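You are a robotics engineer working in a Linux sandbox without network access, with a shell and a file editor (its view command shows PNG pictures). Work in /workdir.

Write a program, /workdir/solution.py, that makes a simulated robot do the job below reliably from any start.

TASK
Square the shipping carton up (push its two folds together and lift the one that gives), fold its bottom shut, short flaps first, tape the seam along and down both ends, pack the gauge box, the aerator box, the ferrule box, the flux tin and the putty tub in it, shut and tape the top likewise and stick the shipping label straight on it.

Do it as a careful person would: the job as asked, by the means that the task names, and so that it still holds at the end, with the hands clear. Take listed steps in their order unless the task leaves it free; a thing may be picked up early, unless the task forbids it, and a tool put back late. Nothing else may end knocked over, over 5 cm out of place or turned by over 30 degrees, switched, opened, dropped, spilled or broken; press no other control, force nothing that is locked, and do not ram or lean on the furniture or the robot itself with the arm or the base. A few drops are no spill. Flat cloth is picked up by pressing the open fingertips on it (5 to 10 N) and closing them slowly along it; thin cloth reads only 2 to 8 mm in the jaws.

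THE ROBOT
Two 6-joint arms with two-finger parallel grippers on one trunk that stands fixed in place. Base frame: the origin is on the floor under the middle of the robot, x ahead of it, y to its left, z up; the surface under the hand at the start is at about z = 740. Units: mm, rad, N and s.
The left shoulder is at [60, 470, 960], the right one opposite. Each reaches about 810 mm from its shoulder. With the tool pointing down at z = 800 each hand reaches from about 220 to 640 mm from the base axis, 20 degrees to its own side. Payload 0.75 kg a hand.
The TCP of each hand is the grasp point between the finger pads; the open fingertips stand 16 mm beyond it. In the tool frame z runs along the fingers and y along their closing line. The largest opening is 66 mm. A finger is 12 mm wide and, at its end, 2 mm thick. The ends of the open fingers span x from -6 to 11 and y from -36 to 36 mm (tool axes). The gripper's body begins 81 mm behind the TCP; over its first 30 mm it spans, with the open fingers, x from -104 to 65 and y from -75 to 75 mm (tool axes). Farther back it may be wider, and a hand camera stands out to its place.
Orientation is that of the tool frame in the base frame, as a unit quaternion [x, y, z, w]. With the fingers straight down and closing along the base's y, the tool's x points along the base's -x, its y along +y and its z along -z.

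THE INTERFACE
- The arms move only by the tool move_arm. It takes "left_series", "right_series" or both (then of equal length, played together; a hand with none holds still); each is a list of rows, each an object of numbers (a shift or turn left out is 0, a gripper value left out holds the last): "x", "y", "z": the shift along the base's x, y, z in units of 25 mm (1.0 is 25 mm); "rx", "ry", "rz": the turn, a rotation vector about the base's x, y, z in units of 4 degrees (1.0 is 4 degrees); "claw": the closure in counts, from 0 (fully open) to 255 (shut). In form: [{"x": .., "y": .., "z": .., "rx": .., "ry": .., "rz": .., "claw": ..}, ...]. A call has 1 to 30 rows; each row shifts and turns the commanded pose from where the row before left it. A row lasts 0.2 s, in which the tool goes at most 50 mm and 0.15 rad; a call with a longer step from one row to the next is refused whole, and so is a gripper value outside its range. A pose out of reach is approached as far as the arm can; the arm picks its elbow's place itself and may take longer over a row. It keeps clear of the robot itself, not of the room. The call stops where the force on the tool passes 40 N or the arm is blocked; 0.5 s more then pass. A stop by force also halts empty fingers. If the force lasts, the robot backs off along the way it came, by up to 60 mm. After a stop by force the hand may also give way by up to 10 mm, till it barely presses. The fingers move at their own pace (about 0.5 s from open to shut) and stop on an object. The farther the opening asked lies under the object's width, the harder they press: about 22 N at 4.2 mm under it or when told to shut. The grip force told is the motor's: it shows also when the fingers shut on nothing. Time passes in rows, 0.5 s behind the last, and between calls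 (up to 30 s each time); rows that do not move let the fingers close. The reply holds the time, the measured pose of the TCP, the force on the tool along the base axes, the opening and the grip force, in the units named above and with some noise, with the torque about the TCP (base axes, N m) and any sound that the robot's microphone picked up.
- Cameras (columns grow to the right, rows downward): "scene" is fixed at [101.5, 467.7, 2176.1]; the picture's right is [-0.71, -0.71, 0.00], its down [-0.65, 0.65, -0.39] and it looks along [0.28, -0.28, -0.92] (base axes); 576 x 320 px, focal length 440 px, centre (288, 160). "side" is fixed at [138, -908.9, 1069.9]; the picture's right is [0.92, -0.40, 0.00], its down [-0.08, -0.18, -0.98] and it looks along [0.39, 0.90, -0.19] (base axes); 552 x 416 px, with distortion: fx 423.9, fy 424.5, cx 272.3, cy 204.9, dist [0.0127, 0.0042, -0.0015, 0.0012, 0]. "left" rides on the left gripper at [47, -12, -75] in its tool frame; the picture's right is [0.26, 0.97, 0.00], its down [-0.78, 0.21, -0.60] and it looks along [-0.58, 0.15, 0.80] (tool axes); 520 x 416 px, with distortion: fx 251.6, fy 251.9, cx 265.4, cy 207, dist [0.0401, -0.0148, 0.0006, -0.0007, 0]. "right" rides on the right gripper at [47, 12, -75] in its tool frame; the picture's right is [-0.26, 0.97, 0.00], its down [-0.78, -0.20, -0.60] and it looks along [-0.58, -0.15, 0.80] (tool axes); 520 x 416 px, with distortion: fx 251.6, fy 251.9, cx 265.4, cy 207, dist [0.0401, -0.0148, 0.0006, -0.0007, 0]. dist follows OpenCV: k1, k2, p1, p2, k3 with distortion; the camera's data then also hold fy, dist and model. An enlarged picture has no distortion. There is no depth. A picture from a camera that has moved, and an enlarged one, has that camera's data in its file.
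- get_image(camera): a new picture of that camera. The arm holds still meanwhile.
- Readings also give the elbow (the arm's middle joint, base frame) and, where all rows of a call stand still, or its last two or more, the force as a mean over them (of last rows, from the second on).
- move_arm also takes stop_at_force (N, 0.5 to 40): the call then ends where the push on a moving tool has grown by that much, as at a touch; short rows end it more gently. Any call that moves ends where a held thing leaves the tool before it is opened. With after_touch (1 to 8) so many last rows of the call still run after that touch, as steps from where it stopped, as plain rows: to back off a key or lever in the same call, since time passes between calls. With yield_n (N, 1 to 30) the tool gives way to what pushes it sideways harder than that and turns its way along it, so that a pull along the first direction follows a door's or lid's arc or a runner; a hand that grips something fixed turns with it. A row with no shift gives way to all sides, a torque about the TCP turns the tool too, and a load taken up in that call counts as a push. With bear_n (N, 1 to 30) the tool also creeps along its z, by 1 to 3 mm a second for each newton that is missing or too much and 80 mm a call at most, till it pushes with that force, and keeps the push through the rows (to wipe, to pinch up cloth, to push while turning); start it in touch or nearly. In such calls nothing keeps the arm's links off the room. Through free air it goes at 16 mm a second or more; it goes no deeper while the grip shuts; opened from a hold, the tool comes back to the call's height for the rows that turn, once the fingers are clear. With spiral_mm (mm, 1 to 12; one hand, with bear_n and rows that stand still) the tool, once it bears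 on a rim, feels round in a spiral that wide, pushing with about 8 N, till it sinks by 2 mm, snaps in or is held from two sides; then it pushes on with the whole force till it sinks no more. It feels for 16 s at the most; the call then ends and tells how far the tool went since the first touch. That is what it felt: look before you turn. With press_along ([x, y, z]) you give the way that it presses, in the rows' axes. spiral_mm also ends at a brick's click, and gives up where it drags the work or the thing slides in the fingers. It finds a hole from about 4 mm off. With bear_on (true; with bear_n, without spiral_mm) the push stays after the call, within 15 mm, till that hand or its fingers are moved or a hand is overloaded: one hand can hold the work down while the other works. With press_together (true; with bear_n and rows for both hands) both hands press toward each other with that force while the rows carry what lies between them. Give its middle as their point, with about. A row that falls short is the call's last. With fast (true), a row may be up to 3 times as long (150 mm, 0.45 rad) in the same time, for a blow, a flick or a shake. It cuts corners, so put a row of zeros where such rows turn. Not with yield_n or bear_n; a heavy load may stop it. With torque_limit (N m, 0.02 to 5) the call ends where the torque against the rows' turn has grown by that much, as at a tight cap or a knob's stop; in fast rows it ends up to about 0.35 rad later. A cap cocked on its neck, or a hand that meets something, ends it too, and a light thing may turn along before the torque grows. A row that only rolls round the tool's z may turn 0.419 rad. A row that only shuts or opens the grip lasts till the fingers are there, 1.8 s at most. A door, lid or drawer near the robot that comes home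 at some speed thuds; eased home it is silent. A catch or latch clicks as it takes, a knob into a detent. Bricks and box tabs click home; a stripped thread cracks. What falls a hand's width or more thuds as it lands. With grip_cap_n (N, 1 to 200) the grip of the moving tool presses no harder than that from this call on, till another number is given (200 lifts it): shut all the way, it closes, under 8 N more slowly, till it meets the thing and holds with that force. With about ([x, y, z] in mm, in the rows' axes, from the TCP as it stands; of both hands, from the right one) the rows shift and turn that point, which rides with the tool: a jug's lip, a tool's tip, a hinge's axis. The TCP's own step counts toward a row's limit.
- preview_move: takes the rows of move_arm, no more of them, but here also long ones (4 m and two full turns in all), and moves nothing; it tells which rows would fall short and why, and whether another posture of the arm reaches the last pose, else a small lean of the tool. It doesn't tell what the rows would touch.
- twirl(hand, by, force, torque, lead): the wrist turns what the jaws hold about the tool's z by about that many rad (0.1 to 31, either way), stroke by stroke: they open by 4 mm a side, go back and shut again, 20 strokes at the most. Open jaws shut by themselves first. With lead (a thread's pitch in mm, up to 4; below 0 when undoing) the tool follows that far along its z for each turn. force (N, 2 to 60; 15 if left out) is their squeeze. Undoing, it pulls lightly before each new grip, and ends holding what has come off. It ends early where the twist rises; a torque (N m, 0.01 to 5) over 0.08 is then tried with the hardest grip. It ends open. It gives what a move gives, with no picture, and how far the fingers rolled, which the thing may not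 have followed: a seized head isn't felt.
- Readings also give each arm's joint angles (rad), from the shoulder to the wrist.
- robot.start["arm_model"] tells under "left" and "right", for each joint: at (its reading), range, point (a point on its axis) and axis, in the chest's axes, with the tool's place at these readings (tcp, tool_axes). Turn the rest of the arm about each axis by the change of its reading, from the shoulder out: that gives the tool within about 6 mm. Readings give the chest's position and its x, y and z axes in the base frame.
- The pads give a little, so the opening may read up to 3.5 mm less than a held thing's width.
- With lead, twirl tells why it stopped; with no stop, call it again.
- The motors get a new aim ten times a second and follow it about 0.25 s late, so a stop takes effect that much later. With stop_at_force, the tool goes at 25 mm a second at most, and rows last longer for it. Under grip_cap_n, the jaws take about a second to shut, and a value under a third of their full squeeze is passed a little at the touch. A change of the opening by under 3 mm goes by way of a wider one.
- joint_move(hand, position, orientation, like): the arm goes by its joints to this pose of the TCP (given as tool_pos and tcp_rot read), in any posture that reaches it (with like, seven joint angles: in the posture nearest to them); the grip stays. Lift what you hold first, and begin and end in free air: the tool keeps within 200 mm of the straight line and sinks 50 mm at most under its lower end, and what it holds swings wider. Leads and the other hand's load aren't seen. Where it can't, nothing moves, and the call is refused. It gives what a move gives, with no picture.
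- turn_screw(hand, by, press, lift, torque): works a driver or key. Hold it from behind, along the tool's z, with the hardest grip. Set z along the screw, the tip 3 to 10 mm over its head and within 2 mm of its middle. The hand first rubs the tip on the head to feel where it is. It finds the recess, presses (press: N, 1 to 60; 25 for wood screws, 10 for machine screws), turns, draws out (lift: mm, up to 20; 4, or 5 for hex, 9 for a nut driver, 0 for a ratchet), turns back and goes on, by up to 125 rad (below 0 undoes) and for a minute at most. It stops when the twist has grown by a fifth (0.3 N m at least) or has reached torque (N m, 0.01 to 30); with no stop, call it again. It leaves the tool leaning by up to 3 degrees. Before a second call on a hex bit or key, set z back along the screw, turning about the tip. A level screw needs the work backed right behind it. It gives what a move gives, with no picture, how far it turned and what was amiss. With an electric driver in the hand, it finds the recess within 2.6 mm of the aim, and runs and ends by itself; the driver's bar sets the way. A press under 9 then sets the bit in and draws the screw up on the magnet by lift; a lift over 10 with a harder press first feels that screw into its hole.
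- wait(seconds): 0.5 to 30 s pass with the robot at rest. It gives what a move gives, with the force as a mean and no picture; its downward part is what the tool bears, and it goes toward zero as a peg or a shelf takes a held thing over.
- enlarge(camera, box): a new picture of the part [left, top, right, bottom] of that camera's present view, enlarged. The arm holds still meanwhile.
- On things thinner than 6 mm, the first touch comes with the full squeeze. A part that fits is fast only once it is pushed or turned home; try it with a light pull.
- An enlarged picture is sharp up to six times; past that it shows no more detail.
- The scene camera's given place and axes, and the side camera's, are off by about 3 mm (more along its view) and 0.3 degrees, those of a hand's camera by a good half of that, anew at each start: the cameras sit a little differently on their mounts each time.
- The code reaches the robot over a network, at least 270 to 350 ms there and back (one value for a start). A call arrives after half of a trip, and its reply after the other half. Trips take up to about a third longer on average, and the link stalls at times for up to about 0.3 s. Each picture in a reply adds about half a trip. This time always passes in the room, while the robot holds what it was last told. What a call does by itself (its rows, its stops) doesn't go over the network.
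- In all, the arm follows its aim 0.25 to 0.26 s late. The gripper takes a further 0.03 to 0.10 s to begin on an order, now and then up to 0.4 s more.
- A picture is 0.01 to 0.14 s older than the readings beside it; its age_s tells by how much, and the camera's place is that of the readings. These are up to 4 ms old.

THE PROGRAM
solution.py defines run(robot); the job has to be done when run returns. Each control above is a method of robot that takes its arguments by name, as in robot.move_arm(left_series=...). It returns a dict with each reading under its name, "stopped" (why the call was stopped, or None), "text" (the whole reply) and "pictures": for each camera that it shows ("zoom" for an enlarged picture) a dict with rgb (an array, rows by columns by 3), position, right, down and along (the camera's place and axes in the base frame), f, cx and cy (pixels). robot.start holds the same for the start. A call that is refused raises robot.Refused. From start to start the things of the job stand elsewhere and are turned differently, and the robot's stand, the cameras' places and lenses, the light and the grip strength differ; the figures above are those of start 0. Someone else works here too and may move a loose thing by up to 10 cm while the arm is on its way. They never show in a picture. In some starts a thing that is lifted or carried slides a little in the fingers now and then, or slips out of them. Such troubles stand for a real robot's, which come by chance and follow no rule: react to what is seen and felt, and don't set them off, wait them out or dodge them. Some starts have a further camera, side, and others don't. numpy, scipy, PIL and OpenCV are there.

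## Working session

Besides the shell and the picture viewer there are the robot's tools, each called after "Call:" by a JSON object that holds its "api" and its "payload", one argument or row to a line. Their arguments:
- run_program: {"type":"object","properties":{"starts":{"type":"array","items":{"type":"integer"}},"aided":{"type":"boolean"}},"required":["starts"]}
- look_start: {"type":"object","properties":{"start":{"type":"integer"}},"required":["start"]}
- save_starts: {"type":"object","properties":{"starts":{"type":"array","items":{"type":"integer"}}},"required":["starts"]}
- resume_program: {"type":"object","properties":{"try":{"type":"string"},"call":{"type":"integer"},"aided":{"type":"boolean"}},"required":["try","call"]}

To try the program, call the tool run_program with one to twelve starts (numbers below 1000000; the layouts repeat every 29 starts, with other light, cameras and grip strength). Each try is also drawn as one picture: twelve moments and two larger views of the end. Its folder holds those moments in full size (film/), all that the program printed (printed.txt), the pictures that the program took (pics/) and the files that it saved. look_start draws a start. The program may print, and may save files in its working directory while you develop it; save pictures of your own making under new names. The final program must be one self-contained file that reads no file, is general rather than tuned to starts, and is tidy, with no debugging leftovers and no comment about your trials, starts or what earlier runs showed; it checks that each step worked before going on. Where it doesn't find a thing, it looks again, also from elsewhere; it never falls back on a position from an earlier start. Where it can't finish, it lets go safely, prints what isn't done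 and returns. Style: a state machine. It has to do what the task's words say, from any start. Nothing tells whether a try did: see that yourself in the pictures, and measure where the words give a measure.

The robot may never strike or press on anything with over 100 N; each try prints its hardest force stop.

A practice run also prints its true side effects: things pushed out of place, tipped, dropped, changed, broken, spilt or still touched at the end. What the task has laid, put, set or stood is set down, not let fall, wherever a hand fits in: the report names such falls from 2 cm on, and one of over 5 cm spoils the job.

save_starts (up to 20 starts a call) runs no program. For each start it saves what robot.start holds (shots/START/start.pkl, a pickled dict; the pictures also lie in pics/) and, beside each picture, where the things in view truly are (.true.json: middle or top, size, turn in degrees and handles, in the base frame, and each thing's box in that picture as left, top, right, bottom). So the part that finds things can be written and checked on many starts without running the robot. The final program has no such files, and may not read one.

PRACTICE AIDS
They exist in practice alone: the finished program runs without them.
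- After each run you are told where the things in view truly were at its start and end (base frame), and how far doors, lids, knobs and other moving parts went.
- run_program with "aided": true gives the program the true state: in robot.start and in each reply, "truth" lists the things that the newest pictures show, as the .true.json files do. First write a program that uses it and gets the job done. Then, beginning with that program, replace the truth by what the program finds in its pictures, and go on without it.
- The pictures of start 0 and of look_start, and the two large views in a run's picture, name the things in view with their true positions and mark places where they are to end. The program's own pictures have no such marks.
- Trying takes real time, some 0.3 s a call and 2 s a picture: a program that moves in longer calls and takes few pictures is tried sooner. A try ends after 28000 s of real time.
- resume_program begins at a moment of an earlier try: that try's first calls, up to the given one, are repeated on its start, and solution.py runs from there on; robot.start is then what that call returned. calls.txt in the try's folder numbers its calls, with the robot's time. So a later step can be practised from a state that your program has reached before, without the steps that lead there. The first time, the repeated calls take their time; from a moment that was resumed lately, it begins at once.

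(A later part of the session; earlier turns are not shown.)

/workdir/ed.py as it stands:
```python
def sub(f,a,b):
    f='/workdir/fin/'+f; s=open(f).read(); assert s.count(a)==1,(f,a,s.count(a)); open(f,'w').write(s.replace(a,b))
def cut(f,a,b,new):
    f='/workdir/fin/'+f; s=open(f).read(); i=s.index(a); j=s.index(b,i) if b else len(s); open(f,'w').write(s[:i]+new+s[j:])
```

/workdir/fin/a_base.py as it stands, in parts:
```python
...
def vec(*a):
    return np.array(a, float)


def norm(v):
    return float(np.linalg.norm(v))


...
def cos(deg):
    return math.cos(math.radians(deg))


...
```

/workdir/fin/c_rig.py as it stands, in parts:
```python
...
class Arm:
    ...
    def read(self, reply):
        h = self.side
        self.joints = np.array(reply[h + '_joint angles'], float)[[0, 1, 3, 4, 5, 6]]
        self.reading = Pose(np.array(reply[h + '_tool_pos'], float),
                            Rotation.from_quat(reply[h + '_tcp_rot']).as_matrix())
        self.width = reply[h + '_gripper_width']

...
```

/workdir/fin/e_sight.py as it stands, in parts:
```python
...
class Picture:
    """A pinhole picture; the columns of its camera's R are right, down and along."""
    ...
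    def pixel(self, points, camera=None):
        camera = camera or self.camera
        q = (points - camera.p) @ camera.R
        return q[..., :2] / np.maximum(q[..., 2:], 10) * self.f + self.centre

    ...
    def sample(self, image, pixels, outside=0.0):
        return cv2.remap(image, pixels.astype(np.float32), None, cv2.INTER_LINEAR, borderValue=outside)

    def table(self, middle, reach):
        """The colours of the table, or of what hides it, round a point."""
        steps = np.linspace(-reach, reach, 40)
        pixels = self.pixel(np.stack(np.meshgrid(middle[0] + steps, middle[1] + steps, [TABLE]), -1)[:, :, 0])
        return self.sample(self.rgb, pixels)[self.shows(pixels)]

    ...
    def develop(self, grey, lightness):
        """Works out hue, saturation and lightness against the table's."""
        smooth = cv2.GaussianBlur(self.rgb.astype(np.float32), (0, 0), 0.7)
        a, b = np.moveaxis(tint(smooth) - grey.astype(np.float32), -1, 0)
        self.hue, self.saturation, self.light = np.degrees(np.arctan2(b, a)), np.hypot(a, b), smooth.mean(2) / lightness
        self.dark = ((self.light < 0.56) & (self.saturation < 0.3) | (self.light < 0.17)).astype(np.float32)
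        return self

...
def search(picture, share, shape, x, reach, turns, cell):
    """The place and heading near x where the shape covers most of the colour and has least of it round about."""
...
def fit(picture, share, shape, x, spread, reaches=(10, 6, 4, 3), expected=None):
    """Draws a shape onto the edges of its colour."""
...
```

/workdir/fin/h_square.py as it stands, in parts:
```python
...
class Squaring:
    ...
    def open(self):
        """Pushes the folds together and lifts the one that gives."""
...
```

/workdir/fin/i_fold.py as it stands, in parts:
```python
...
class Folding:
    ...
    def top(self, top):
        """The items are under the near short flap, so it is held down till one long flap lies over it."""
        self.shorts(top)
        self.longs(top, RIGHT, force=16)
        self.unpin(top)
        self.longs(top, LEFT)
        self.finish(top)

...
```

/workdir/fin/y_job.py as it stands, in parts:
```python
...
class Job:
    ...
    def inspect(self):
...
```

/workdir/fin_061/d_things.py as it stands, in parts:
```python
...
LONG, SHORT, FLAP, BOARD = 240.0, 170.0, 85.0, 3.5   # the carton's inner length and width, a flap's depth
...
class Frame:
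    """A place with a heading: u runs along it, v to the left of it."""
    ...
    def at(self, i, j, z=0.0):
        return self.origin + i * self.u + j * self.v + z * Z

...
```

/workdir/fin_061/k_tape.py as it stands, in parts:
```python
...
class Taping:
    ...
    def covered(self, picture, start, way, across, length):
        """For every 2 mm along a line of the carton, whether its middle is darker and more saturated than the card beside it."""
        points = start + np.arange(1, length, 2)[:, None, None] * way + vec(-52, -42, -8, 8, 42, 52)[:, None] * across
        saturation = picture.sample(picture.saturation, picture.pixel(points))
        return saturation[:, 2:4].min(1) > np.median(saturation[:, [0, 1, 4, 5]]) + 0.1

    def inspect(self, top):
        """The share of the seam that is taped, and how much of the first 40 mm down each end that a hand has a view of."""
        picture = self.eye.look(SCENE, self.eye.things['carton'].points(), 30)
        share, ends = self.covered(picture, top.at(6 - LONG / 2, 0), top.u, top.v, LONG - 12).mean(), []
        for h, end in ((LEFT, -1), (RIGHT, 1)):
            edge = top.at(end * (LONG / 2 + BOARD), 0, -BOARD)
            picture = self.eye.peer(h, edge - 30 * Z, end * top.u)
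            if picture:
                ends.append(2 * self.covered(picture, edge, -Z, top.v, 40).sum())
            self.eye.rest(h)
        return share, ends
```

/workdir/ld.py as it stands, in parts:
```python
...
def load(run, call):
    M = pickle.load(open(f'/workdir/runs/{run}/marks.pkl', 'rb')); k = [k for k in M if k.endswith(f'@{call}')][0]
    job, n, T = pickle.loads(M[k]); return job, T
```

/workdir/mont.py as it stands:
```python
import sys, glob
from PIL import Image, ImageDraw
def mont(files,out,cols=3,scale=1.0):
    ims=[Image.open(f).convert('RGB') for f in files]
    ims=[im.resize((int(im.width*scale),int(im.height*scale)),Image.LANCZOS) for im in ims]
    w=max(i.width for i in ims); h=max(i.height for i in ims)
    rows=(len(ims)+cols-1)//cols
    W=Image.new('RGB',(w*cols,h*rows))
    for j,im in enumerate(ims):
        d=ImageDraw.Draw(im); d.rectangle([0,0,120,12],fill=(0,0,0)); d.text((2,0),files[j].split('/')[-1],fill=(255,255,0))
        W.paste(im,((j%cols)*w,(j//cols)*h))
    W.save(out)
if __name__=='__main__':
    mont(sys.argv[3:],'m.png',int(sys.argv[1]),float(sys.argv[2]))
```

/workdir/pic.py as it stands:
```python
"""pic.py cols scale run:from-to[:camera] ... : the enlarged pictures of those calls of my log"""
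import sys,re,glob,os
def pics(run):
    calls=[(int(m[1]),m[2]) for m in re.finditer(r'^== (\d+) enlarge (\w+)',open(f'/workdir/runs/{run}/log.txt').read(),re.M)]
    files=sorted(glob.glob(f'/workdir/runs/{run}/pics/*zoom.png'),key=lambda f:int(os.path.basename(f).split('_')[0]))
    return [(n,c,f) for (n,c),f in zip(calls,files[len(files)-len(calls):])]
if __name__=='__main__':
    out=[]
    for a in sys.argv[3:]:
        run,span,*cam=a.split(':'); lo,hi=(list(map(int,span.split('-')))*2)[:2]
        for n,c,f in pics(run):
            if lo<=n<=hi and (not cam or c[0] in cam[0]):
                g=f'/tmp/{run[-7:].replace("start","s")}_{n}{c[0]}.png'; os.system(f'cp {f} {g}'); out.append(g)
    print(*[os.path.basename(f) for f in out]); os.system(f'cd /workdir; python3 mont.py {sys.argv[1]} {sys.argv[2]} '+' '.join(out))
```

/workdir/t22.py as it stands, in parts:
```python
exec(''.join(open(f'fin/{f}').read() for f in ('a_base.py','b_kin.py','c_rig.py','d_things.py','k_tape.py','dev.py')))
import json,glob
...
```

View /workdir/m.png

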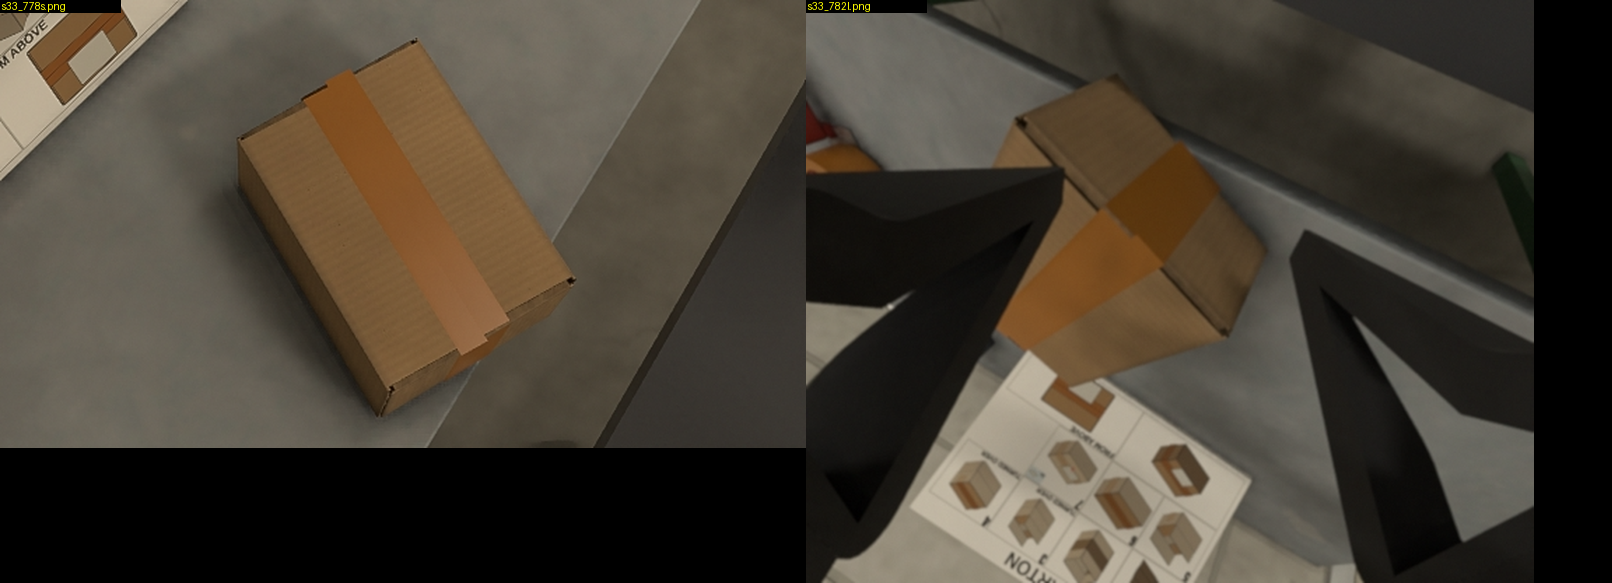

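```bash
cd /workdir; cat ld.py; cat vl.py | head -30; cat > t63.py <<'E'
from ld import *
import pic, json
from PIL import Image
import re
for run in ['061_start33','061_start12','061_start10','061_start30','061_start8','061_start9']:
    for n in map(int,re.findall(r'MARK inspect@(\d+)',open(f'runs/{run}/log.txt').read())):
        job=load(run,n)
        P=[(k,c,f) for k,c,f in pic.pics(run) if k>n and c=='scene']
        k,c,f=P[1]
        d=json.load(open(f.replace('.png','.json'))); d['rgb']=np.array(Image.open(f).convert('RGB'))
        p=Picture(d); p.develop(*job.eye.table['scene'])
        log=open(f'runs/{run}/log.txt').read(); m=re.search(r'== %d enlarge scene\n(?:## fit.*\n)*## spot carton True \[([^\]]*)\]'%P[0][0],log)
        x=list(map(float,m[1].split())); top=Frame(vec(x[0],x[1],job.rim+BOARD/2),x[2])
        pts=top.at(6-LONG/2,0)+np.arange(1,228,19)[:,None,None]*top.u+vec(-52,-42,-8,8,42,52)[:,None]*top.v
        for name,im in (('sat',p.saturation),('hue',p.hue),('a',p.saturation*np.cos(np.radians(p.hue)))):
            s=p.sample(im.astype(np.float32),p.pixel(pts)); print(run,n,name,(s[:,2:4].mean(1)-np.median(s[:,[0,1,4,5]])).round(2), 'card',s[:,[0,1,4,5]].min().round(2),s[:,[0,1,4,5]].max().round(2))
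E
python3 t63.py
```

```text
"""load(run, call) -> the job as it was at that mark, with the present code"""
exec(open('/workdir/vl.py').read())
import types
_m = sys.modules['_sol'] = types.ModuleType('_sol')
FACT = {'standing_carton': standing_carton, 'solid': solid}
class Made:
    def __call__(s, x): return FACT[s.name](*s.a)(x)
for n, c in list(globals().items()):
    if isinstance(c, (type, types.FunctionType)): setattr(_m, n, c)
def load(run, call):
    M = pickle.load(open(f'/workdir/runs/{run}/marks.pkl', 'rb')); k = [k for k in M if k.endswith(f'@{call}')][0]
    job, n, T = pickle.loads(M[k]); return job, T
import os; os.environ['OMP_NUM_THREADS']='1'; os.environ['OPENBLAS_NUM_THREADS']='1'
import glob as _g
exec(''.join(open(f).read() for f in sorted(_g.glob('/workdir/fin/[a-y]_*.py'))))
import json,glob,pickle,time,sys
from PIL import Image
np.set_printoptions(suppress=True, precision=1, linewidth=220)
def data(path):
    j=json.load(open(path.replace('.png','.json'))); j['rgb']=np.array(Image.open(path).convert('RGB'))
    if 'dist' in j and any(j['dist']): j['rgb']=cv2.undistort(j['rgb'],np.array([[j['f'],0,j['cx']-.5],[0,j['f'],j['cy']-.5],[0,0,1]]),np.array(j['dist']))
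    return j
def truth(s):
    T={}
    for f in glob.glob(f'shots/{s}/pics/000_*.true.json'): T.update({t['name']:t for t in json.load(open(f))['things']})
    return T
def draw(im,pic,parts,k=1,col=(0,255,255)):
    m=fill([(pic.pixel(p)+.5)*k-.5 for p in parts],pic.size*k).astype(np.uint8); im[(m-cv2.erode(m,np.ones((3,3))))>0]=col
def tile(ims,cols,out='m.png'):
    h=max(i.shape[0] for i in ims); w=max(i.shape[1] for i in ims); rows=(len(ims)+cols-1)//cols
    W=np.zeros((rows*h,cols*w,3),np.uint8)
    for k,i in enumerate(ims):
        if i.ndim==2: i=np.dstack([(i*255).astype(np.uint8)]*3)
        W[(k//cols)*h:(k//cols)*h+i.shape[0],(k%cols)*w:(k%cols)*w+i.shape[1]]=i
    Image.fromarray(W).save(out)Traceback (most recent call last):
  File "/workdir/t63.py", line 11, in <module>
    p=Picture(d); p.develop(*job.eye.table['scene'])
                             ^^^^^^^
AttributeError: 'tuple' object has no attribute 'eye'
```

```bash
cd /workdir; sed -i 's/job=load(run,n)/job=load(run,n)[0]/; s/^import re/import re; np.set_printoptions(precision=2)/' t63.py; python3 t63.py | grep -v " a \["
```

```text
061_start33 345 sat [0.01 0.06 0.12 0.17 0.23 0.29 0.35 0.38 0.43 0.47 0.51 0.52] card 0.47 0.52
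061_start33 345 hue [-6.81 -5.77 -4.29 -3.31 -2.49 -1.02  0.24  0.58  1.42  1.54  2.73  3.02] card 60.84 64.7
061_start33 421 sat [0.01 0.07 0.12 0.18 0.24 0.29 0.35 0.38 0.44 0.47 0.51 0.52] card 0.46 0.51
061_start33 421 hue [-6.02 -5.37 -4.7  -3.02 -1.81 -1.35  0.19  0.48  1.45  2.06  2.47  3.02] card 60.38 63.55
061_start33 700 sat [-0.01  0.04  0.09  0.14  0.2   0.24  0.29  0.34  0.39  0.43  0.45  0.49] card 0.47 0.51
061_start33 700 hue [-6.61 -6.18 -5.11 -4.03 -2.77 -1.51 -1.12 -0.28  0.96  1.49  1.76  2.39] card 60.6 64.0
061_start33 774 sat [-0.01  0.04  0.09  0.15  0.2   0.25  0.3   0.36  0.39  0.43  0.47  0.49] card 0.47 0.52
061_start33 774 hue [-7.12 -5.56 -4.98 -4.12 -3.24 -1.82 -0.91  0.    0.48  1.26  1.65  2.33] card 60.28 63.83
061_start33 847 sat [-0.    0.04  0.09  0.16  0.22  0.25  0.3   0.36  0.4   0.44  0.48  0.49] card 0.47 0.51
061_start33 847 hue [-6.86 -5.92 -5.68 -4.17 -2.54 -2.58 -1.29  0.07  0.81  1.41  2.12  2.15] card 61.2 63.81
061_start12 372 sat [0.4  0.44 0.44 0.48 0.5  0.52 0.55 0.53 0.55 0.56 0.57 0.57] card 0.4 0.51
061_start12 372 hue [0.71 1.4  1.94 2.53 2.56 2.99 3.27 2.98 3.59 3.54 3.69 4.04] card 60.49 64.26
061_start12 450 sat [0.4  0.43 0.45 0.49 0.5  0.53 0.54 0.55 0.55 0.56 0.57 0.57] card 0.4 0.51
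061_start12 450 hue [0.58 1.16 1.38 2.04 2.89 3.06 3.53 3.04 3.48 3.58 3.63 4.1 ] card 59.44 64.48
061_start12 734 sat [0.38 0.42 0.43 0.45 0.48 0.49 0.51 0.51 0.54 0.55 0.55 0.55] card 0.46 0.53
061_start12 734 hue [0.28 0.87 1.26 1.49 2.13 2.35 2.46 2.67 2.89 2.94 3.25 3.26] card 60.0 64.65
061_start10 364 sat [0.49 0.48 0.46 0.45 0.43 0.43 0.42 0.43 0.44 0.44 0.45 0.47] card 0.42 0.51
061_start10 364 hue [2.72 2.89 1.91 1.79 1.69 1.35 1.36 1.48 1.43 1.53 1.94 1.88] card 60.26 63.58
061_start10 645 sat [0.41 0.39 0.36 0.35 0.34 0.34 0.34 0.35 0.39 0.4  0.41 0.41] card 0.44 0.5
061_start10 645 hue [ 0.99  0.15  0.11 -0.17 -0.39 -0.41 -0.41 -0.01  0.86  0.96  0.76  1.27] card 60.2 63.97
061_start30 405 sat [0.65 0.66 0.65 0.65 0.64 0.65 0.63 0.64 0.64 0.64 0.64 0.62] card 0.44 0.51
061_start30 405 hue [4.52 4.87 4.81 4.75 4.62 4.89 4.56 4.48 4.33 4.56 4.29 4.12] card 59.69 64.06
061_start30 720 sat [0.64 0.63 0.63 0.65 0.66 0.65 0.64 0.64 0.65 0.64 0.65 0.62] card 0.44 0.51
061_start30 720 hue [4.34 4.25 4.15 4.21 4.6  4.51 4.56 4.48 4.48 4.47 4.35 4.09] card 60.32 63.37
061_start8 348 sat [0.39 0.41 0.42 0.45 0.47 0.49 0.5  0.52 0.53 0.53 0.54 0.54] card 0.42 0.5
061_start8 348 hue [0.28 0.93 0.74 1.5  1.96 1.91 2.04 2.9  3.39 3.11 3.12 3.13] card 60.29 63.43
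061_start9 437 sat [0.5  0.49 0.49 0.49 0.5  0.52 0.51 0.53 0.54 0.56 0.55 0.54] card 0.42 0.5
061_start9 437 hue [2.54 2.35 2.49 2.39 2.7  2.81 2.7  3.21 2.77 3.48 3.56 3.29] card 60.27 64.2
```

```bash
cd /workdir; python3 - <<'E'
from ed import *
cut('k_tape.py','        """For every 2 mm along a line','    def inspect','''        """For every 2 mm along a line of the carton, whether its colour is not that of the card beside it."""
        points = start + np.arange(1, length, 2)[:, None, None] * way + vec(-52, -42, -8, 8, 42, 52)[:, None] * across
        pixels = picture.pixel(points)
        colour = np.stack([picture.sample(picture.saturation, pixels) / 0.1, picture.sample(picture.hue, pixels) / 3.7], -1)
        return np.linalg.norm(colour[:, 2:4] - np.median(colour[:, [0, 1, 4, 5]], (0, 1)), axis=-1).min(1) > 1

''')
E
sed -n '/def covered/,$p' fin/k_tape.py; grep -h "TROUBLE" runs/06[01]*/log.txt | grep -i "slip\|missed\|left the\|nowhere" | cut -c1-110 | sort | uniq -c; grep -l "has slipped out" runs/*/log.txt
```

```text
    def covered(self, picture, start, way, across, length):
        """For every 2 mm along a line of the carton, whether its colour is not that of the card beside it."""
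        points = start + np.arange(1, length, 2)[:, None, None] * way + vec(-52, -42, -8, 8, 42, 52)[:, None] * across
        pixels = picture.pixel(points)
        colour = np.stack([picture.sample(picture.saturation, pixels) / 0.1, picture.sample(picture.hue, pixels) / 3.7], -1)
        return np.linalg.norm(colour[:, 2:4] - np.median(colour[:, [0, 1, 4, 5]], (0, 1)), axis=-1).min(1) > 1

    def inspect(self, top):
        """The share of the seam that is taped, and how much of the first 40 mm down each end that a hand has a view of."""
        picture = self.eye.look(SCENE, self.eye.things['carton'].points(), 30)
        share, ends = self.covered(picture, top.at(6 - LONG / 2, 0), top.u, top.v, LONG - 12).mean(), []
        for h, end in ((LEFT, -1), (RIGHT, 1)):
            edge = top.at(end * (LONG / 2 + BOARD), 0, -BOARD)
            picture = self.eye.peer(h, edge - 30 * Z, end * top.u)
            if picture:
                ends.append(2 * self.covered(picture, edge, -Z, top.v, 40).sum())
            self.eye.rest(h)
        return share, ends

      1 ## TROUBLE clear a move was cut short: stopped in row 5 (left hand): the held thing left the tool; the command
      1 ## TROUBLE clear a move was cut short: stopped in row 5 (right hand): the held thing left the tool; the comman
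      1 ## TROUBLE clear the ferrule box has slipped out of the fingers lw=2 [[439.0, -28.0, 742.0], -108.0, 0]
     10 ## TROUBLE clear the fingers missed the ferrule box lw=2 [[452.0, 60.0, 742.0], -105.0, 0]
      1 ## TROUBLE clear the fingers missed the ferrule box lw=2 [[475.0, 35.0, 742.0], -90.0, 0]
      1 ## TROUBLE clear the fingers missed the ferrule box lw=2 [[478.0, -64.0, 742.0], -100.0, 0]
      1 ## TROUBLE clear the fingers missed the gauge box lw=2 [[445.0, -24.0, 742.0], -98.0, 0]
      1 ## TROUBLE clear the fingers missed the putty tub lw=2 [[383.0, -56.0, 742.0], -64.0, 0]
      6 ## TROUBLE fold the carton is nowhere to be seen bb=12 bt=4 fb=1 lb=81 lw=88 rb=98 rt=1 [[321.0, -126.0, 876.0
      1 ## TROUBLE pack the carton is nowhere to be seen bb=90 bt=-60 fb=90 ft=-59 lb=90 lw=88 rb=90 rt=1 [[398.0, -42
     15 ## TROUBLE pack the carton is nowhere to be seen bb=90 bt=-60 fb=90 ft=-59 lb=90 lw=88 rb=90 rt=1 [[399.0, -42
      1 ## TROUBLE pack the fingers missed the gauge box bb=90 bt=-60 fb=90 ft=-56 lb=90 lw=89 rb=90 [[398.0, -32.0, 7
      4 ## TROUBLE place the fingers missed a flap bb=3 bt=1 fb=1 ft=-1 lb=76 lw=88 rb=98 [[337.0, -133.0, 876.0], -18
runs/061_start14/log.txt
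```

```bash
cd /workdir; for s in 9 14; do echo == $s; grep -n "ferrule\|TROUBLE\|heard" runs/061_start$s/log.txt | cut -c1-190 | head -40; done
```

```text
== 9
22:## spot ferrule box True [335.7 102.  164.3] true [340.0, 104.0, 754.0] 164.0 
47:## spot ferrule box True [335.4 101.7 164. ] true [340.0, 104.0, 754.0] 164.0 
231:## spot ferrule box True [335.6 101.8 164.1] true [340.0, 104.0, 754.0] 164.0 
240:## spot ferrule box True [335.6 101.8 164. ] true [340.0, 104.0, 754.0] 164.0 
249:## spot ferrule box True [336.2 101.  163.7] true [340.0, 104.0, 754.0] 164.0 
301:## TROUBLE clear a move was cut short: stopped in row 5 (left hand): the held thing left the tool; the commanded pose is now the  lw=2 [[414.0, -94.0, 742.0], -96.0, 0]
326:## spot ferrule box True [578.6 337.8  90.3] true [582.0, 338.0, 754.0] 90.0 
982:   !! heard: rip
985:   !! heard: rip
988:   !! heard: rip
995:   !! heard: rip
998:   !! heard: rip
1001:   !! heard: rip
1004:   !! heard: rip
1014:   !! heard: rip, rip
1017:   !! heard: rip, rip
1020:   !! heard: rip, rip
1023:   !! heard: rip
1028:   !! heard: rip
1033:   !! heard: rip
1042:   !! heard: snap
1335:## spot ferrule box True [578.7 337.9  90.1] true [582.0, 338.0, 754.0] 90.0 
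1338:## spot ferrule box True [578.7 337.9  90.1] true [582.0, 338.0, 754.0] 90.0 
1347:## spot ferrule box True [576.8 338.8  89.6] true [582.0, 338.0, 754.0] 90.0 
1671:## TROUBLE fold something is in the way of the long flaps bb=90 bt=69 fb=90 ft=90 lb=90 lt=90 lw=88 rb=90 rt=90 [[361.0, -149.0, 792.0], 152.0, 90]
1739:## TROUBLE fold a move was cut short: stopped in row 1 (left hand): the arm was blocked (hand on the other arm); the commanded p bb=90 bt=20 fb=90 ft=50 lb=90 lt=88 lw=88 rb=90 rt=87 [[
1784:## TROUBLE fold a move was cut short: stopped in row 1 (left hand): the arm was blocked (hand on the other arm); the commanded p bb=90 bt=20 fb=90 ft=50 lb=90 lt=88 lw=88 rb=90 rt=87 [[
1825:## TROUBLE fold a move was cut short: stopped in row 2 (left hand): the arm was blocked (hand on the other arm); the commanded p bb=90 bt=20 fb=90 ft=50 lb=90 lt=88 lw=88 rb=90 rt=87 [[
1887:## TROUBLE fold a move was cut short: stopped in row 1 (left hand): the arm was blocked (hand on the other arm); the commanded p bb=90 bt=20 fb=90 ft=50 lb=90 lt=88 lw=88 rb=90 rt=87 [[
1932:## TROUBLE fold a move was cut short: stopped in row 1 (left hand): the arm was blocked (hand on the other arm); the commanded p bb=90 bt=20 fb=90 ft=50 lb=90 lt=88 lw=88 rb=90 rt=87 [[
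1987:## TROUBLE fold a move was cut short: left hand out of reach, approached as far as the arm can: row 1 (row 1: the arm would meet bb=90 bt=20 fb=90 ft=50 lb=90 lt=88 lw=88 rb=90 rt=87 [[
2004:## TROUBLE fold the left arm cannot get there: it found no way there; nothing moved bb=90 bt=20 fb=90 ft=50 lb=90 lt=88 lw=88 rb=90 rt=87 [[361.0, -149.0, 792.0], 152.0, 90]
== 14
22:## spot ferrule box True [633.9 -91.    5. ] true [636.0, -88.0, 754.0] 3.0 
44:## spot ferrule box True [633.5 -91.2   4.3] true [636.0, -88.0, 754.0] 3.0 
179:## spot ferrule box True [633.6 -91.4   3.8] true [636.0, -88.0, 754.0] 3.0 
290:## spot ferrule box True [633.6 -91.3   4.2] true [636.0, -88.0, 754.0] 3.0 
293:## spot ferrule box True [633.6 -91.4   3.8] true [636.0, -88.0, 754.0] 3.0 
302:## spot ferrule box False [633.6 -91.4   3.8] true [636.0, -88.0, 754.0] 3.0 
305:## spot ferrule box False [633.6 -91.4   3.8] true [636.0, -88.0, 754.0] 3.0 
312:## spot ferrule box True [633.6 -91.5   3.7] true [636.0, -88.0, 754.0] 3.0 
319:## spot ferrule box False [633.6 -91.5   3.7] true [636.0, -88.0, 754.0] 3.0 
322:## spot ferrule box False [633.6 -91.5   3.7] true [636.0, -88.0, 754.0] 3.0 
327:## spot ferrule box True [633.6 -91.5   3.7] true [636.0, -88.0, 754.0] 3.0 
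334:## spot ferrule box False [633.6 -91.5   3.7] true [636.0, -88.0, 754.0] 3.0 
346:## TROUBLE clear a move was cut short: stopped in row 5 (right hand): the held thing left the tool; the commanded pose is now the lw=2 [[439.0, -28.0, 742.0], -108.0, 0]
363:## spot ferrule box False [633.6 -91.5   3.7] true [635.0, -93.0, 754.0] 20.0 
369:## spot ferrule box True [632.6 -94.5  20.9] true [635.0, -93.0, 754.0] 20.0 
378:## spot ferrule box True [632.6 -94.7  20.9] true [635.0, -93.0, 754.0] 20.0 
381:## spot ferrule box True [632.6 -94.7  20.9] true [635.0, -93.0, 754.0] 20.0 
390:## spot ferrule box True [630.4 -94.3  18. ] true [635.0, -93.0, 754.0] 20.0 
417:## spot ferrule box True [389.9  23.6   1.6] true [393.0, 28.0, 764.0] 1.0 
428:## spot ferrule box True [391.6  24.1   1.5] true [393.0, 28.0, 764.0] 1.0 
449:## TROUBLE clear the ferrule box has slipped out of the fingers lw=2 [[439.0, -28.0, 742.0], -108.0, 0]
468:## spot ferrule box False [391.6  24.1   1.5] true [455.0, 153.0, 760.0] 33.0 
473:## spot ferrule box True [459.1 150.7  32.2] true [455.0, 153.0, 760.0] 33.0 
482:## spot ferrule box True [454.2 153.7  45.1] true [455.0, 153.0, 760.0] 33.0 
491:## spot ferrule box True [444.  136.7  33.5] true [455.0, 153.0, 760.0] 33.0 
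494:## spot ferrule box True [455.4 148.1  34.4] true [455.0, 153.0, 760.0] 33.0 
503:## spot ferrule box True [450.5 143.4  33.2] true [455.0, 153.0, 760.0] 33.0 
712:   !! heard: thud
714:   !! heard: thud
736:## TROUBLE square the right arm has no good way to do the next move lw=29 [[460.0, 280.0, 742.0], -92.0, 0]
744:## TROUBLE square the right arm has no good way to do the next move lw=29 [[460.0, 280.0, 742.0], -92.0, 0]
752:## TROUBLE square the right arm has no good way to do the next move lw=29 [[460.0, 280.0, 742.0], -92.0, 0]
760:## TROUBLE square the right arm has no good way to do the next move lw=29 [[460.0, 280.0, 742.0], -92.0, 0]
768:## TROUBLE square the right arm has no good way to do the next move lw=29 [[460.0, 280.0, 742.0], -92.0, 0]
776:## TROUBLE square the right arm has no good way to do the next move lw=29 [[460.0, 280.0, 742.0], -92.0, 0]
```

```bash
cd /workdir; sed -n 250,345p runs/061_start9/log.txt | grep "spot\|TROUBLE\|!!" | cut -c1-170; grep -n "spot \(gauge\|aerator\|flux\|putty\)" runs/061_start9/log.txt | tail -22 | cut -c1-150; cat fin/i_fold.py | sed -n 1,200p
```

```text
## spot gauge box True [508.9 192.8   2.3] true [512.0, 193.0, 758.0] 1.0 
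## spot gauge box True [507.1 191.7   1.4] true [512.0, 193.0, 758.0] 1.0 
   !! stopped in row 5 (left hand): the held thing left the tool; the commanded pose is now the measured one
## TROUBLE clear a move was cut short: stopped in row 5 (left hand): the held thing left the tool; the commanded pose is now the  lw=2 [[414.0, -94.0, 742.0], -96.0, 0]
## spot carton False [411.8 -98.4 -95.9   3.1] true [414.0, -94.0, 742.0] -96.0 lw=2 
## spot carton True [412.8 -97.7 -95.8   3.2] true [414.0, -94.0, 742.0] -96.0 lw=2 
## spot gauge box True [510.2 193.4   1.7] true [513.0, 194.0, 758.0] 1.0 
## spot aerator box True [368.5 307.9  61.9] true [374.0, 309.0, 755.0] 62.0 
## spot ferrule box True [578.6 337.8  90.3] true [582.0, 338.0, 754.0] 90.0 
## spot flux tin True [609.9 -75.2   0. ] true [611.0, -72.0, 752.0] -44.0 
## spot putty tub True [502.1 291.5   0. ] true [505.0, 292.0, 759.0] -85.0 
## spot gauge box True [510.2 193.2   1.5] true [513.0, 194.0, 758.0] 1.0 
## spot gauge box True [509.  192.1   0.8] true [513.0, 194.0, 758.0] 1.0 
323:## spot aerator box True [368.5 307.9  61.9] true [374.0, 309.0, 755.0] 62.0 
329:## spot flux tin True [609.9 -75.2   0. ] true [611.0, -72.0, 752.0] -44.0 
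332:## spot putty tub True [502.1 291.5   0. ] true [505.0, 292.0, 759.0] -85.0 
335:## spot gauge box True [510.2 193.2   1.5] true [513.0, 194.0, 758.0] 1.0 
344:## spot gauge box True [509.  192.1   0.8] true [513.0, 194.0, 758.0] 1.0 
375:## spot flux tin True [609.9 -75.2   0. ] true [611.0, -72.0, 752.0] -44.0 
378:## spot flux tin True [609.9 -75.2   0. ] true [611.0, -72.0, 752.0] -44.0 
385:## spot flux tin True [605.2 -78.8   0. ] true [611.0, -72.0, 752.0] -44.0 
420:## spot flux tin True [402.  -21.3  50. ] true [405.0, -18.0, 761.0] 6.0 
427:## spot flux tin True [403.6 -20.5  50. ] true [405.0, -18.0, 761.0] 6.0 
1209:## spot gauge box True [442.4 338.5  90.2] true [447.0, 339.0, 758.0] 90.0 
1212:## spot gauge box True [442.4 338.4  90.1] true [447.0, 339.0, 758.0] 90.0 
1223:## spot gauge box True [439.6 338.   90.2] true [447.0, 339.0, 758.0] 90.0 
1273:## spot aerator box True [368.7 308.3  61.4] true [374.0, 309.0, 755.0] 62.0 
1276:## spot aerator box True [368.6 308.3  61.3] true [374.0, 309.0, 755.0] 62.0 
1283:## spot aerator box True [366.8 306.8  61.3] true [374.0, 309.0, 755.0] 62.0 
1401:## spot putty tub True [502.1 291.4   0. ] true [505.0, 292.0, 759.0] -85.0 
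1404:## spot putty tub True [502.1 291.4   0. ] true [505.0, 292.0, 759.0] -85.0 
1413:## spot putty tub True [499.4 292.3   0. ] true [505.0, 292.0, 759.0] -85.0 
1465:## spot flux tin True [586.8 254.5  90. ] true [589.0, 255.0, 752.0] 47.0 
1468:## spot flux tin True [586.9 254.4  90. ] true [589.0, 255.0, 752.0] 47.0 
1479:## spot flux tin True [584.9 256.   90. ] true [589.0, 255.0, 752.0] 47.0 


# ---------------------------------------------------------------- folding the flaps

class Folding:
    """Card springs back by about a third, so the short flaps are bent far past shut before the long ones go over them."""

    # Bend of a short flap, how far from its hinge it is pushed, and how hard.
    ARC = ((0, 64, 1), (25, 62, 4), (50, 56, 5), (72, 46, 7), (92, 36, 9))

    # What the four flaps may rest at on the way.
    STAGES = ((0, 0, 0, 0), (0, 0, -58, -58), (60, 95, 0, 0), (90, 90, 25, 25), (90, 90, -25, -25), (80, 85, 54, 54))

    def __init__(self, rig, eye):
        self.rig, self.eye, self.carton = rig, eye, eye.things['carton']
        self.begun = False     # whether flaps may be half folded
        self.covered = False   # whether a long flap lies over the short ones

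    def expect(self, first, *bends):
        """Takes down how the flaps from the first on should rest now."""
        self.carton.x[4 + first:4 + first + len(bends)] = bends
        self.carton.spread, self.carton.others = (20, 20, 6, 4, 12, 12, 7, 7), [(90, *stage) for stage in self.STAGES]
        self.eye.enter_up('carton')

    def pin(self, top, d, z, push=ZERO):
        """The left fingertips on the near short flap, d inward of its hinge."""
        return touch(top.at(d - END, 42, z), lean(top.u, 45), (9, 0, 16), push, 10)

    def straddle(self, top, end, d, z, gap=OPEN, push=ZERO):
        """The right fingers astride an end wall, the inner one d inward of the hinge."""
        return touch(top.at(end * (END - d + gap / 2), 28, z), lean(top.v, 65), (2, 0, 16), push, gap)

    def long(self, top, h, bend, r=60, force=0, out=0):
        """A hand against the outside of the long flap on its side."""
        inward = -SIGN[h] * top.v
        off = Z * sin(bend) - inward * cos(bend)
        point = top.origin - SIDE * inward + r * (Z * cos(bend) + inward * sin(bend)) + (2 + out) * off
        if h == LEFT:
            return touch(point - 45 * top.u + 8 * cos(bend) * off, lean(top.u, 45), (9 * sin(bend), 0, 16), -force * off, 0)
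        return touch(point - 55 * top.u, lean(top.v, 45), (6 * sin(bend), 0, 16), -force * off, 40)

    def shorts(self, top):
        """Folds both short flaps, squeezes the far one and leaves the left hand holding the near one down."""
        rig = self.rig
        arc = [(r * sin(a) - 3 * cos(a), r * cos(a) - 2, f * cos(a), f * sin(a)) for a, r, f in self.ARC]
        longs = lambda h: [self.long(top, h, -12, out=32), self.long(top, h, 90)]
        rig.enter(RIGHT, [self.straddle(top, 1, -28, 100), self.straddle(top, 1, -28, 62), self.straddle(top, 1, 37, -33)])
        rig.enter(LEFT, [self.pin(top, -50, 140), self.pin(top, -18, 62), self.pin(top, 25, -10), *longs(LEFT)])
        self.eye.confirm()
        self.begun = True
        self.expect(0, 60, 95)
        rig.move({LEFT: [self.pin(top, -40, 100), self.pin(top, -20, 62)], RIGHT: self.straddle(top, 1, -28, 62)})
        rig.settle(*SIDES)
        rig.follow({LEFT: [self.pin(top, d, z, f * top.u - g * Z) for d, z, f, g in arc],
                    RIGHT: [self.straddle(top, 1, d - max(0, z - 36) / 3, z, push=-f * top.u - g * Z) for d, z, f, g in arc]},
                   limit=24, step=12)
        rig.go(LEFT, self.pin(top, 28, -12, -16 * Z), step=6)
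        self.squeeze(top, 1)

    def squeeze(self, top, end):
        """Presses a short flap down to the inside of its wall, and holds it till the crease sets."""
        rig, out = self.rig, end * top.u
        rig.follow({RIGHT: [self.straddle(top, end, 37, -18, push=3 * out - 7 * Z),
                            self.straddle(top, end, 37, -33, push=4 * out - 5 * Z)]}, limit=24, step=8)
        rig.follow({RIGHT: [self.straddle(top, end, 30, -33, 44, -4 * Z)]}, step=3, still=1)
        rig.grip({RIGHT: 20})
        rig.wait(12)
        rig.grip({RIGHT: 36})
        rig.go(RIGHT, *(self.straddle(top, end, 37, z) for z in (-33, 20, 125)), step=15)

    def unpin(self, top):
        self.rig.go(LEFT, self.pin(top, 20, 8), self.pin(top, -30, 45), self.pin(top, -30, 110), step=20)

    def ready(self, top, h):
        return self.long(top, h, min(self.carton.x[7 if h == LEFT else 6], 0), out=32)

    def longs(self, top, *hands, force=9):
        """Folds the long flaps on these hands' sides and keeps pressing them."""
        rig = self.rig
        rig.move({h: [shifted(self.ready(top, h), 65 * Z), self.ready(top, h)] for h in hands}, step=25)
        rig.settle(*hands)
        steps = ((0, 60, 2), (15, 60, 5), (30, 60, 6), (45, 60, 6), (60, 60, 6), (75, 58, 7), (90, 55, force))
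        for part in (steps[:4], steps[4:]):
            rig.move({h: [self.long(top, h, *step) for step in part] for h in hands}, step=8, still=1)
            if max(norm(rig.arm[h].miss()) for h in hands) > 27:
                raise Trouble('something is in the way of the long flaps')
            self.covered = True

    def finish(self, top):
        rig = self.rig
        rig.wait(12)
        rig.move({h: [self.long(top, h, 70, force=3), self.long(top, h, 45), self.long(top, h, 35),
                      shifted(self.long(top, h, 35), 60 * Z)] for h in SIDES}, step=12)
        self.begun = self.covered = False
        self.expect(0, *self.STAGES[-1])

    def bottom(self, top, locate):
        """The empty carton is light, so both short flaps are set for good and the long ones pushed against each other."""
        rig = self.rig
        self.shorts(top)
        self.unpin(top)
        top = locate()
        rig.enter(RIGHT, [self.straddle(top, -1, 37, 125), self.straddle(top, -1, 37, -33)])
        self.eye.confirm()
        rig.go(RIGHT, self.straddle(top, -1, 37, 45))
        rig.settle(RIGHT)
        self.squeeze(top, -1)
        self.expect(0, 92)
        self.both_longs(locate())

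    def both_longs(self, top):
        rig = self.rig
        for h in SIDES:
            rig.enter(h, [shifted(self.ready(top, h), 65 * Z), self.ready(top, h), self.long(top, h, 90)])
        self.eye.confirm()
        self.longs(top, *SIDES)
        self.finish(top)

    def top(self, top):
        """The items are under the near short flap, so it is held down till one long flap lies over it."""
        self.shorts(top)
        self.longs(top, RIGHT, force=16)
        self.unpin(top)
        self.longs(top, LEFT)
        self.finish(top)

    def splay(self, top, angle):
        """Bends the long flaps outward; they come back by nearly half."""
        rig, hands, leaning = self.rig, {}, np.clip(self.carton.x[6:].max(), 8 * self.begun, 25)
        dip, inside = 70 - 0.6 * leaning, 20 + 1.4 * leaning

        def pose(h, bend, clear=0, up=0, force=0):
            out = SIGN[h] * top.v
            on = out * cos(bend) - Z * sin(bend)
            point = top.origin + (SIDE + 55 * sin(bend)) * out + (55 * cos(bend) + 2 + up) * Z - (clear + 18 * cos(bend)) * on
            return touch(point, hands[h], TIP, force * on, 0)

        for h in SIDES:
            inward, plans = -SIGN[h] * top.v, []
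            options = [aim(inward * cos(dip) - Z * sin(dip), x=inward), lean(top.u, 60), lean(top.u, 45)]
            for hands[h] in options:
                plans.append([pose(h, 0, -40, 80), pose(h, 0, inside, 70), pose(h, 0, inside), pose(h, angle)])
            hands[h] = options[rig.enter(h, *plans, bias=0.1)]
        self.eye.confirm()
        rig.move({h: pose(h, 0, inside, 55) for h in SIDES})
        rig.settle(*SIDES)
        rig.move({h: [pose(h, 0, inside)] + [pose(h, a, force=min(5, a / 6)) for a in np.linspace(0, angle, 6)]
                  for h in SIDES}, step=10)
        rig.wait(3)
        rig.move({h: [pose(h, 0.7 * angle), pose(h, 0.35 * angle), pose(h, 0.3 * angle, up=100)] for h in SIDES}, step=20)
        self.expect(2, *[5 - 0.58 * angle] * 2)
```

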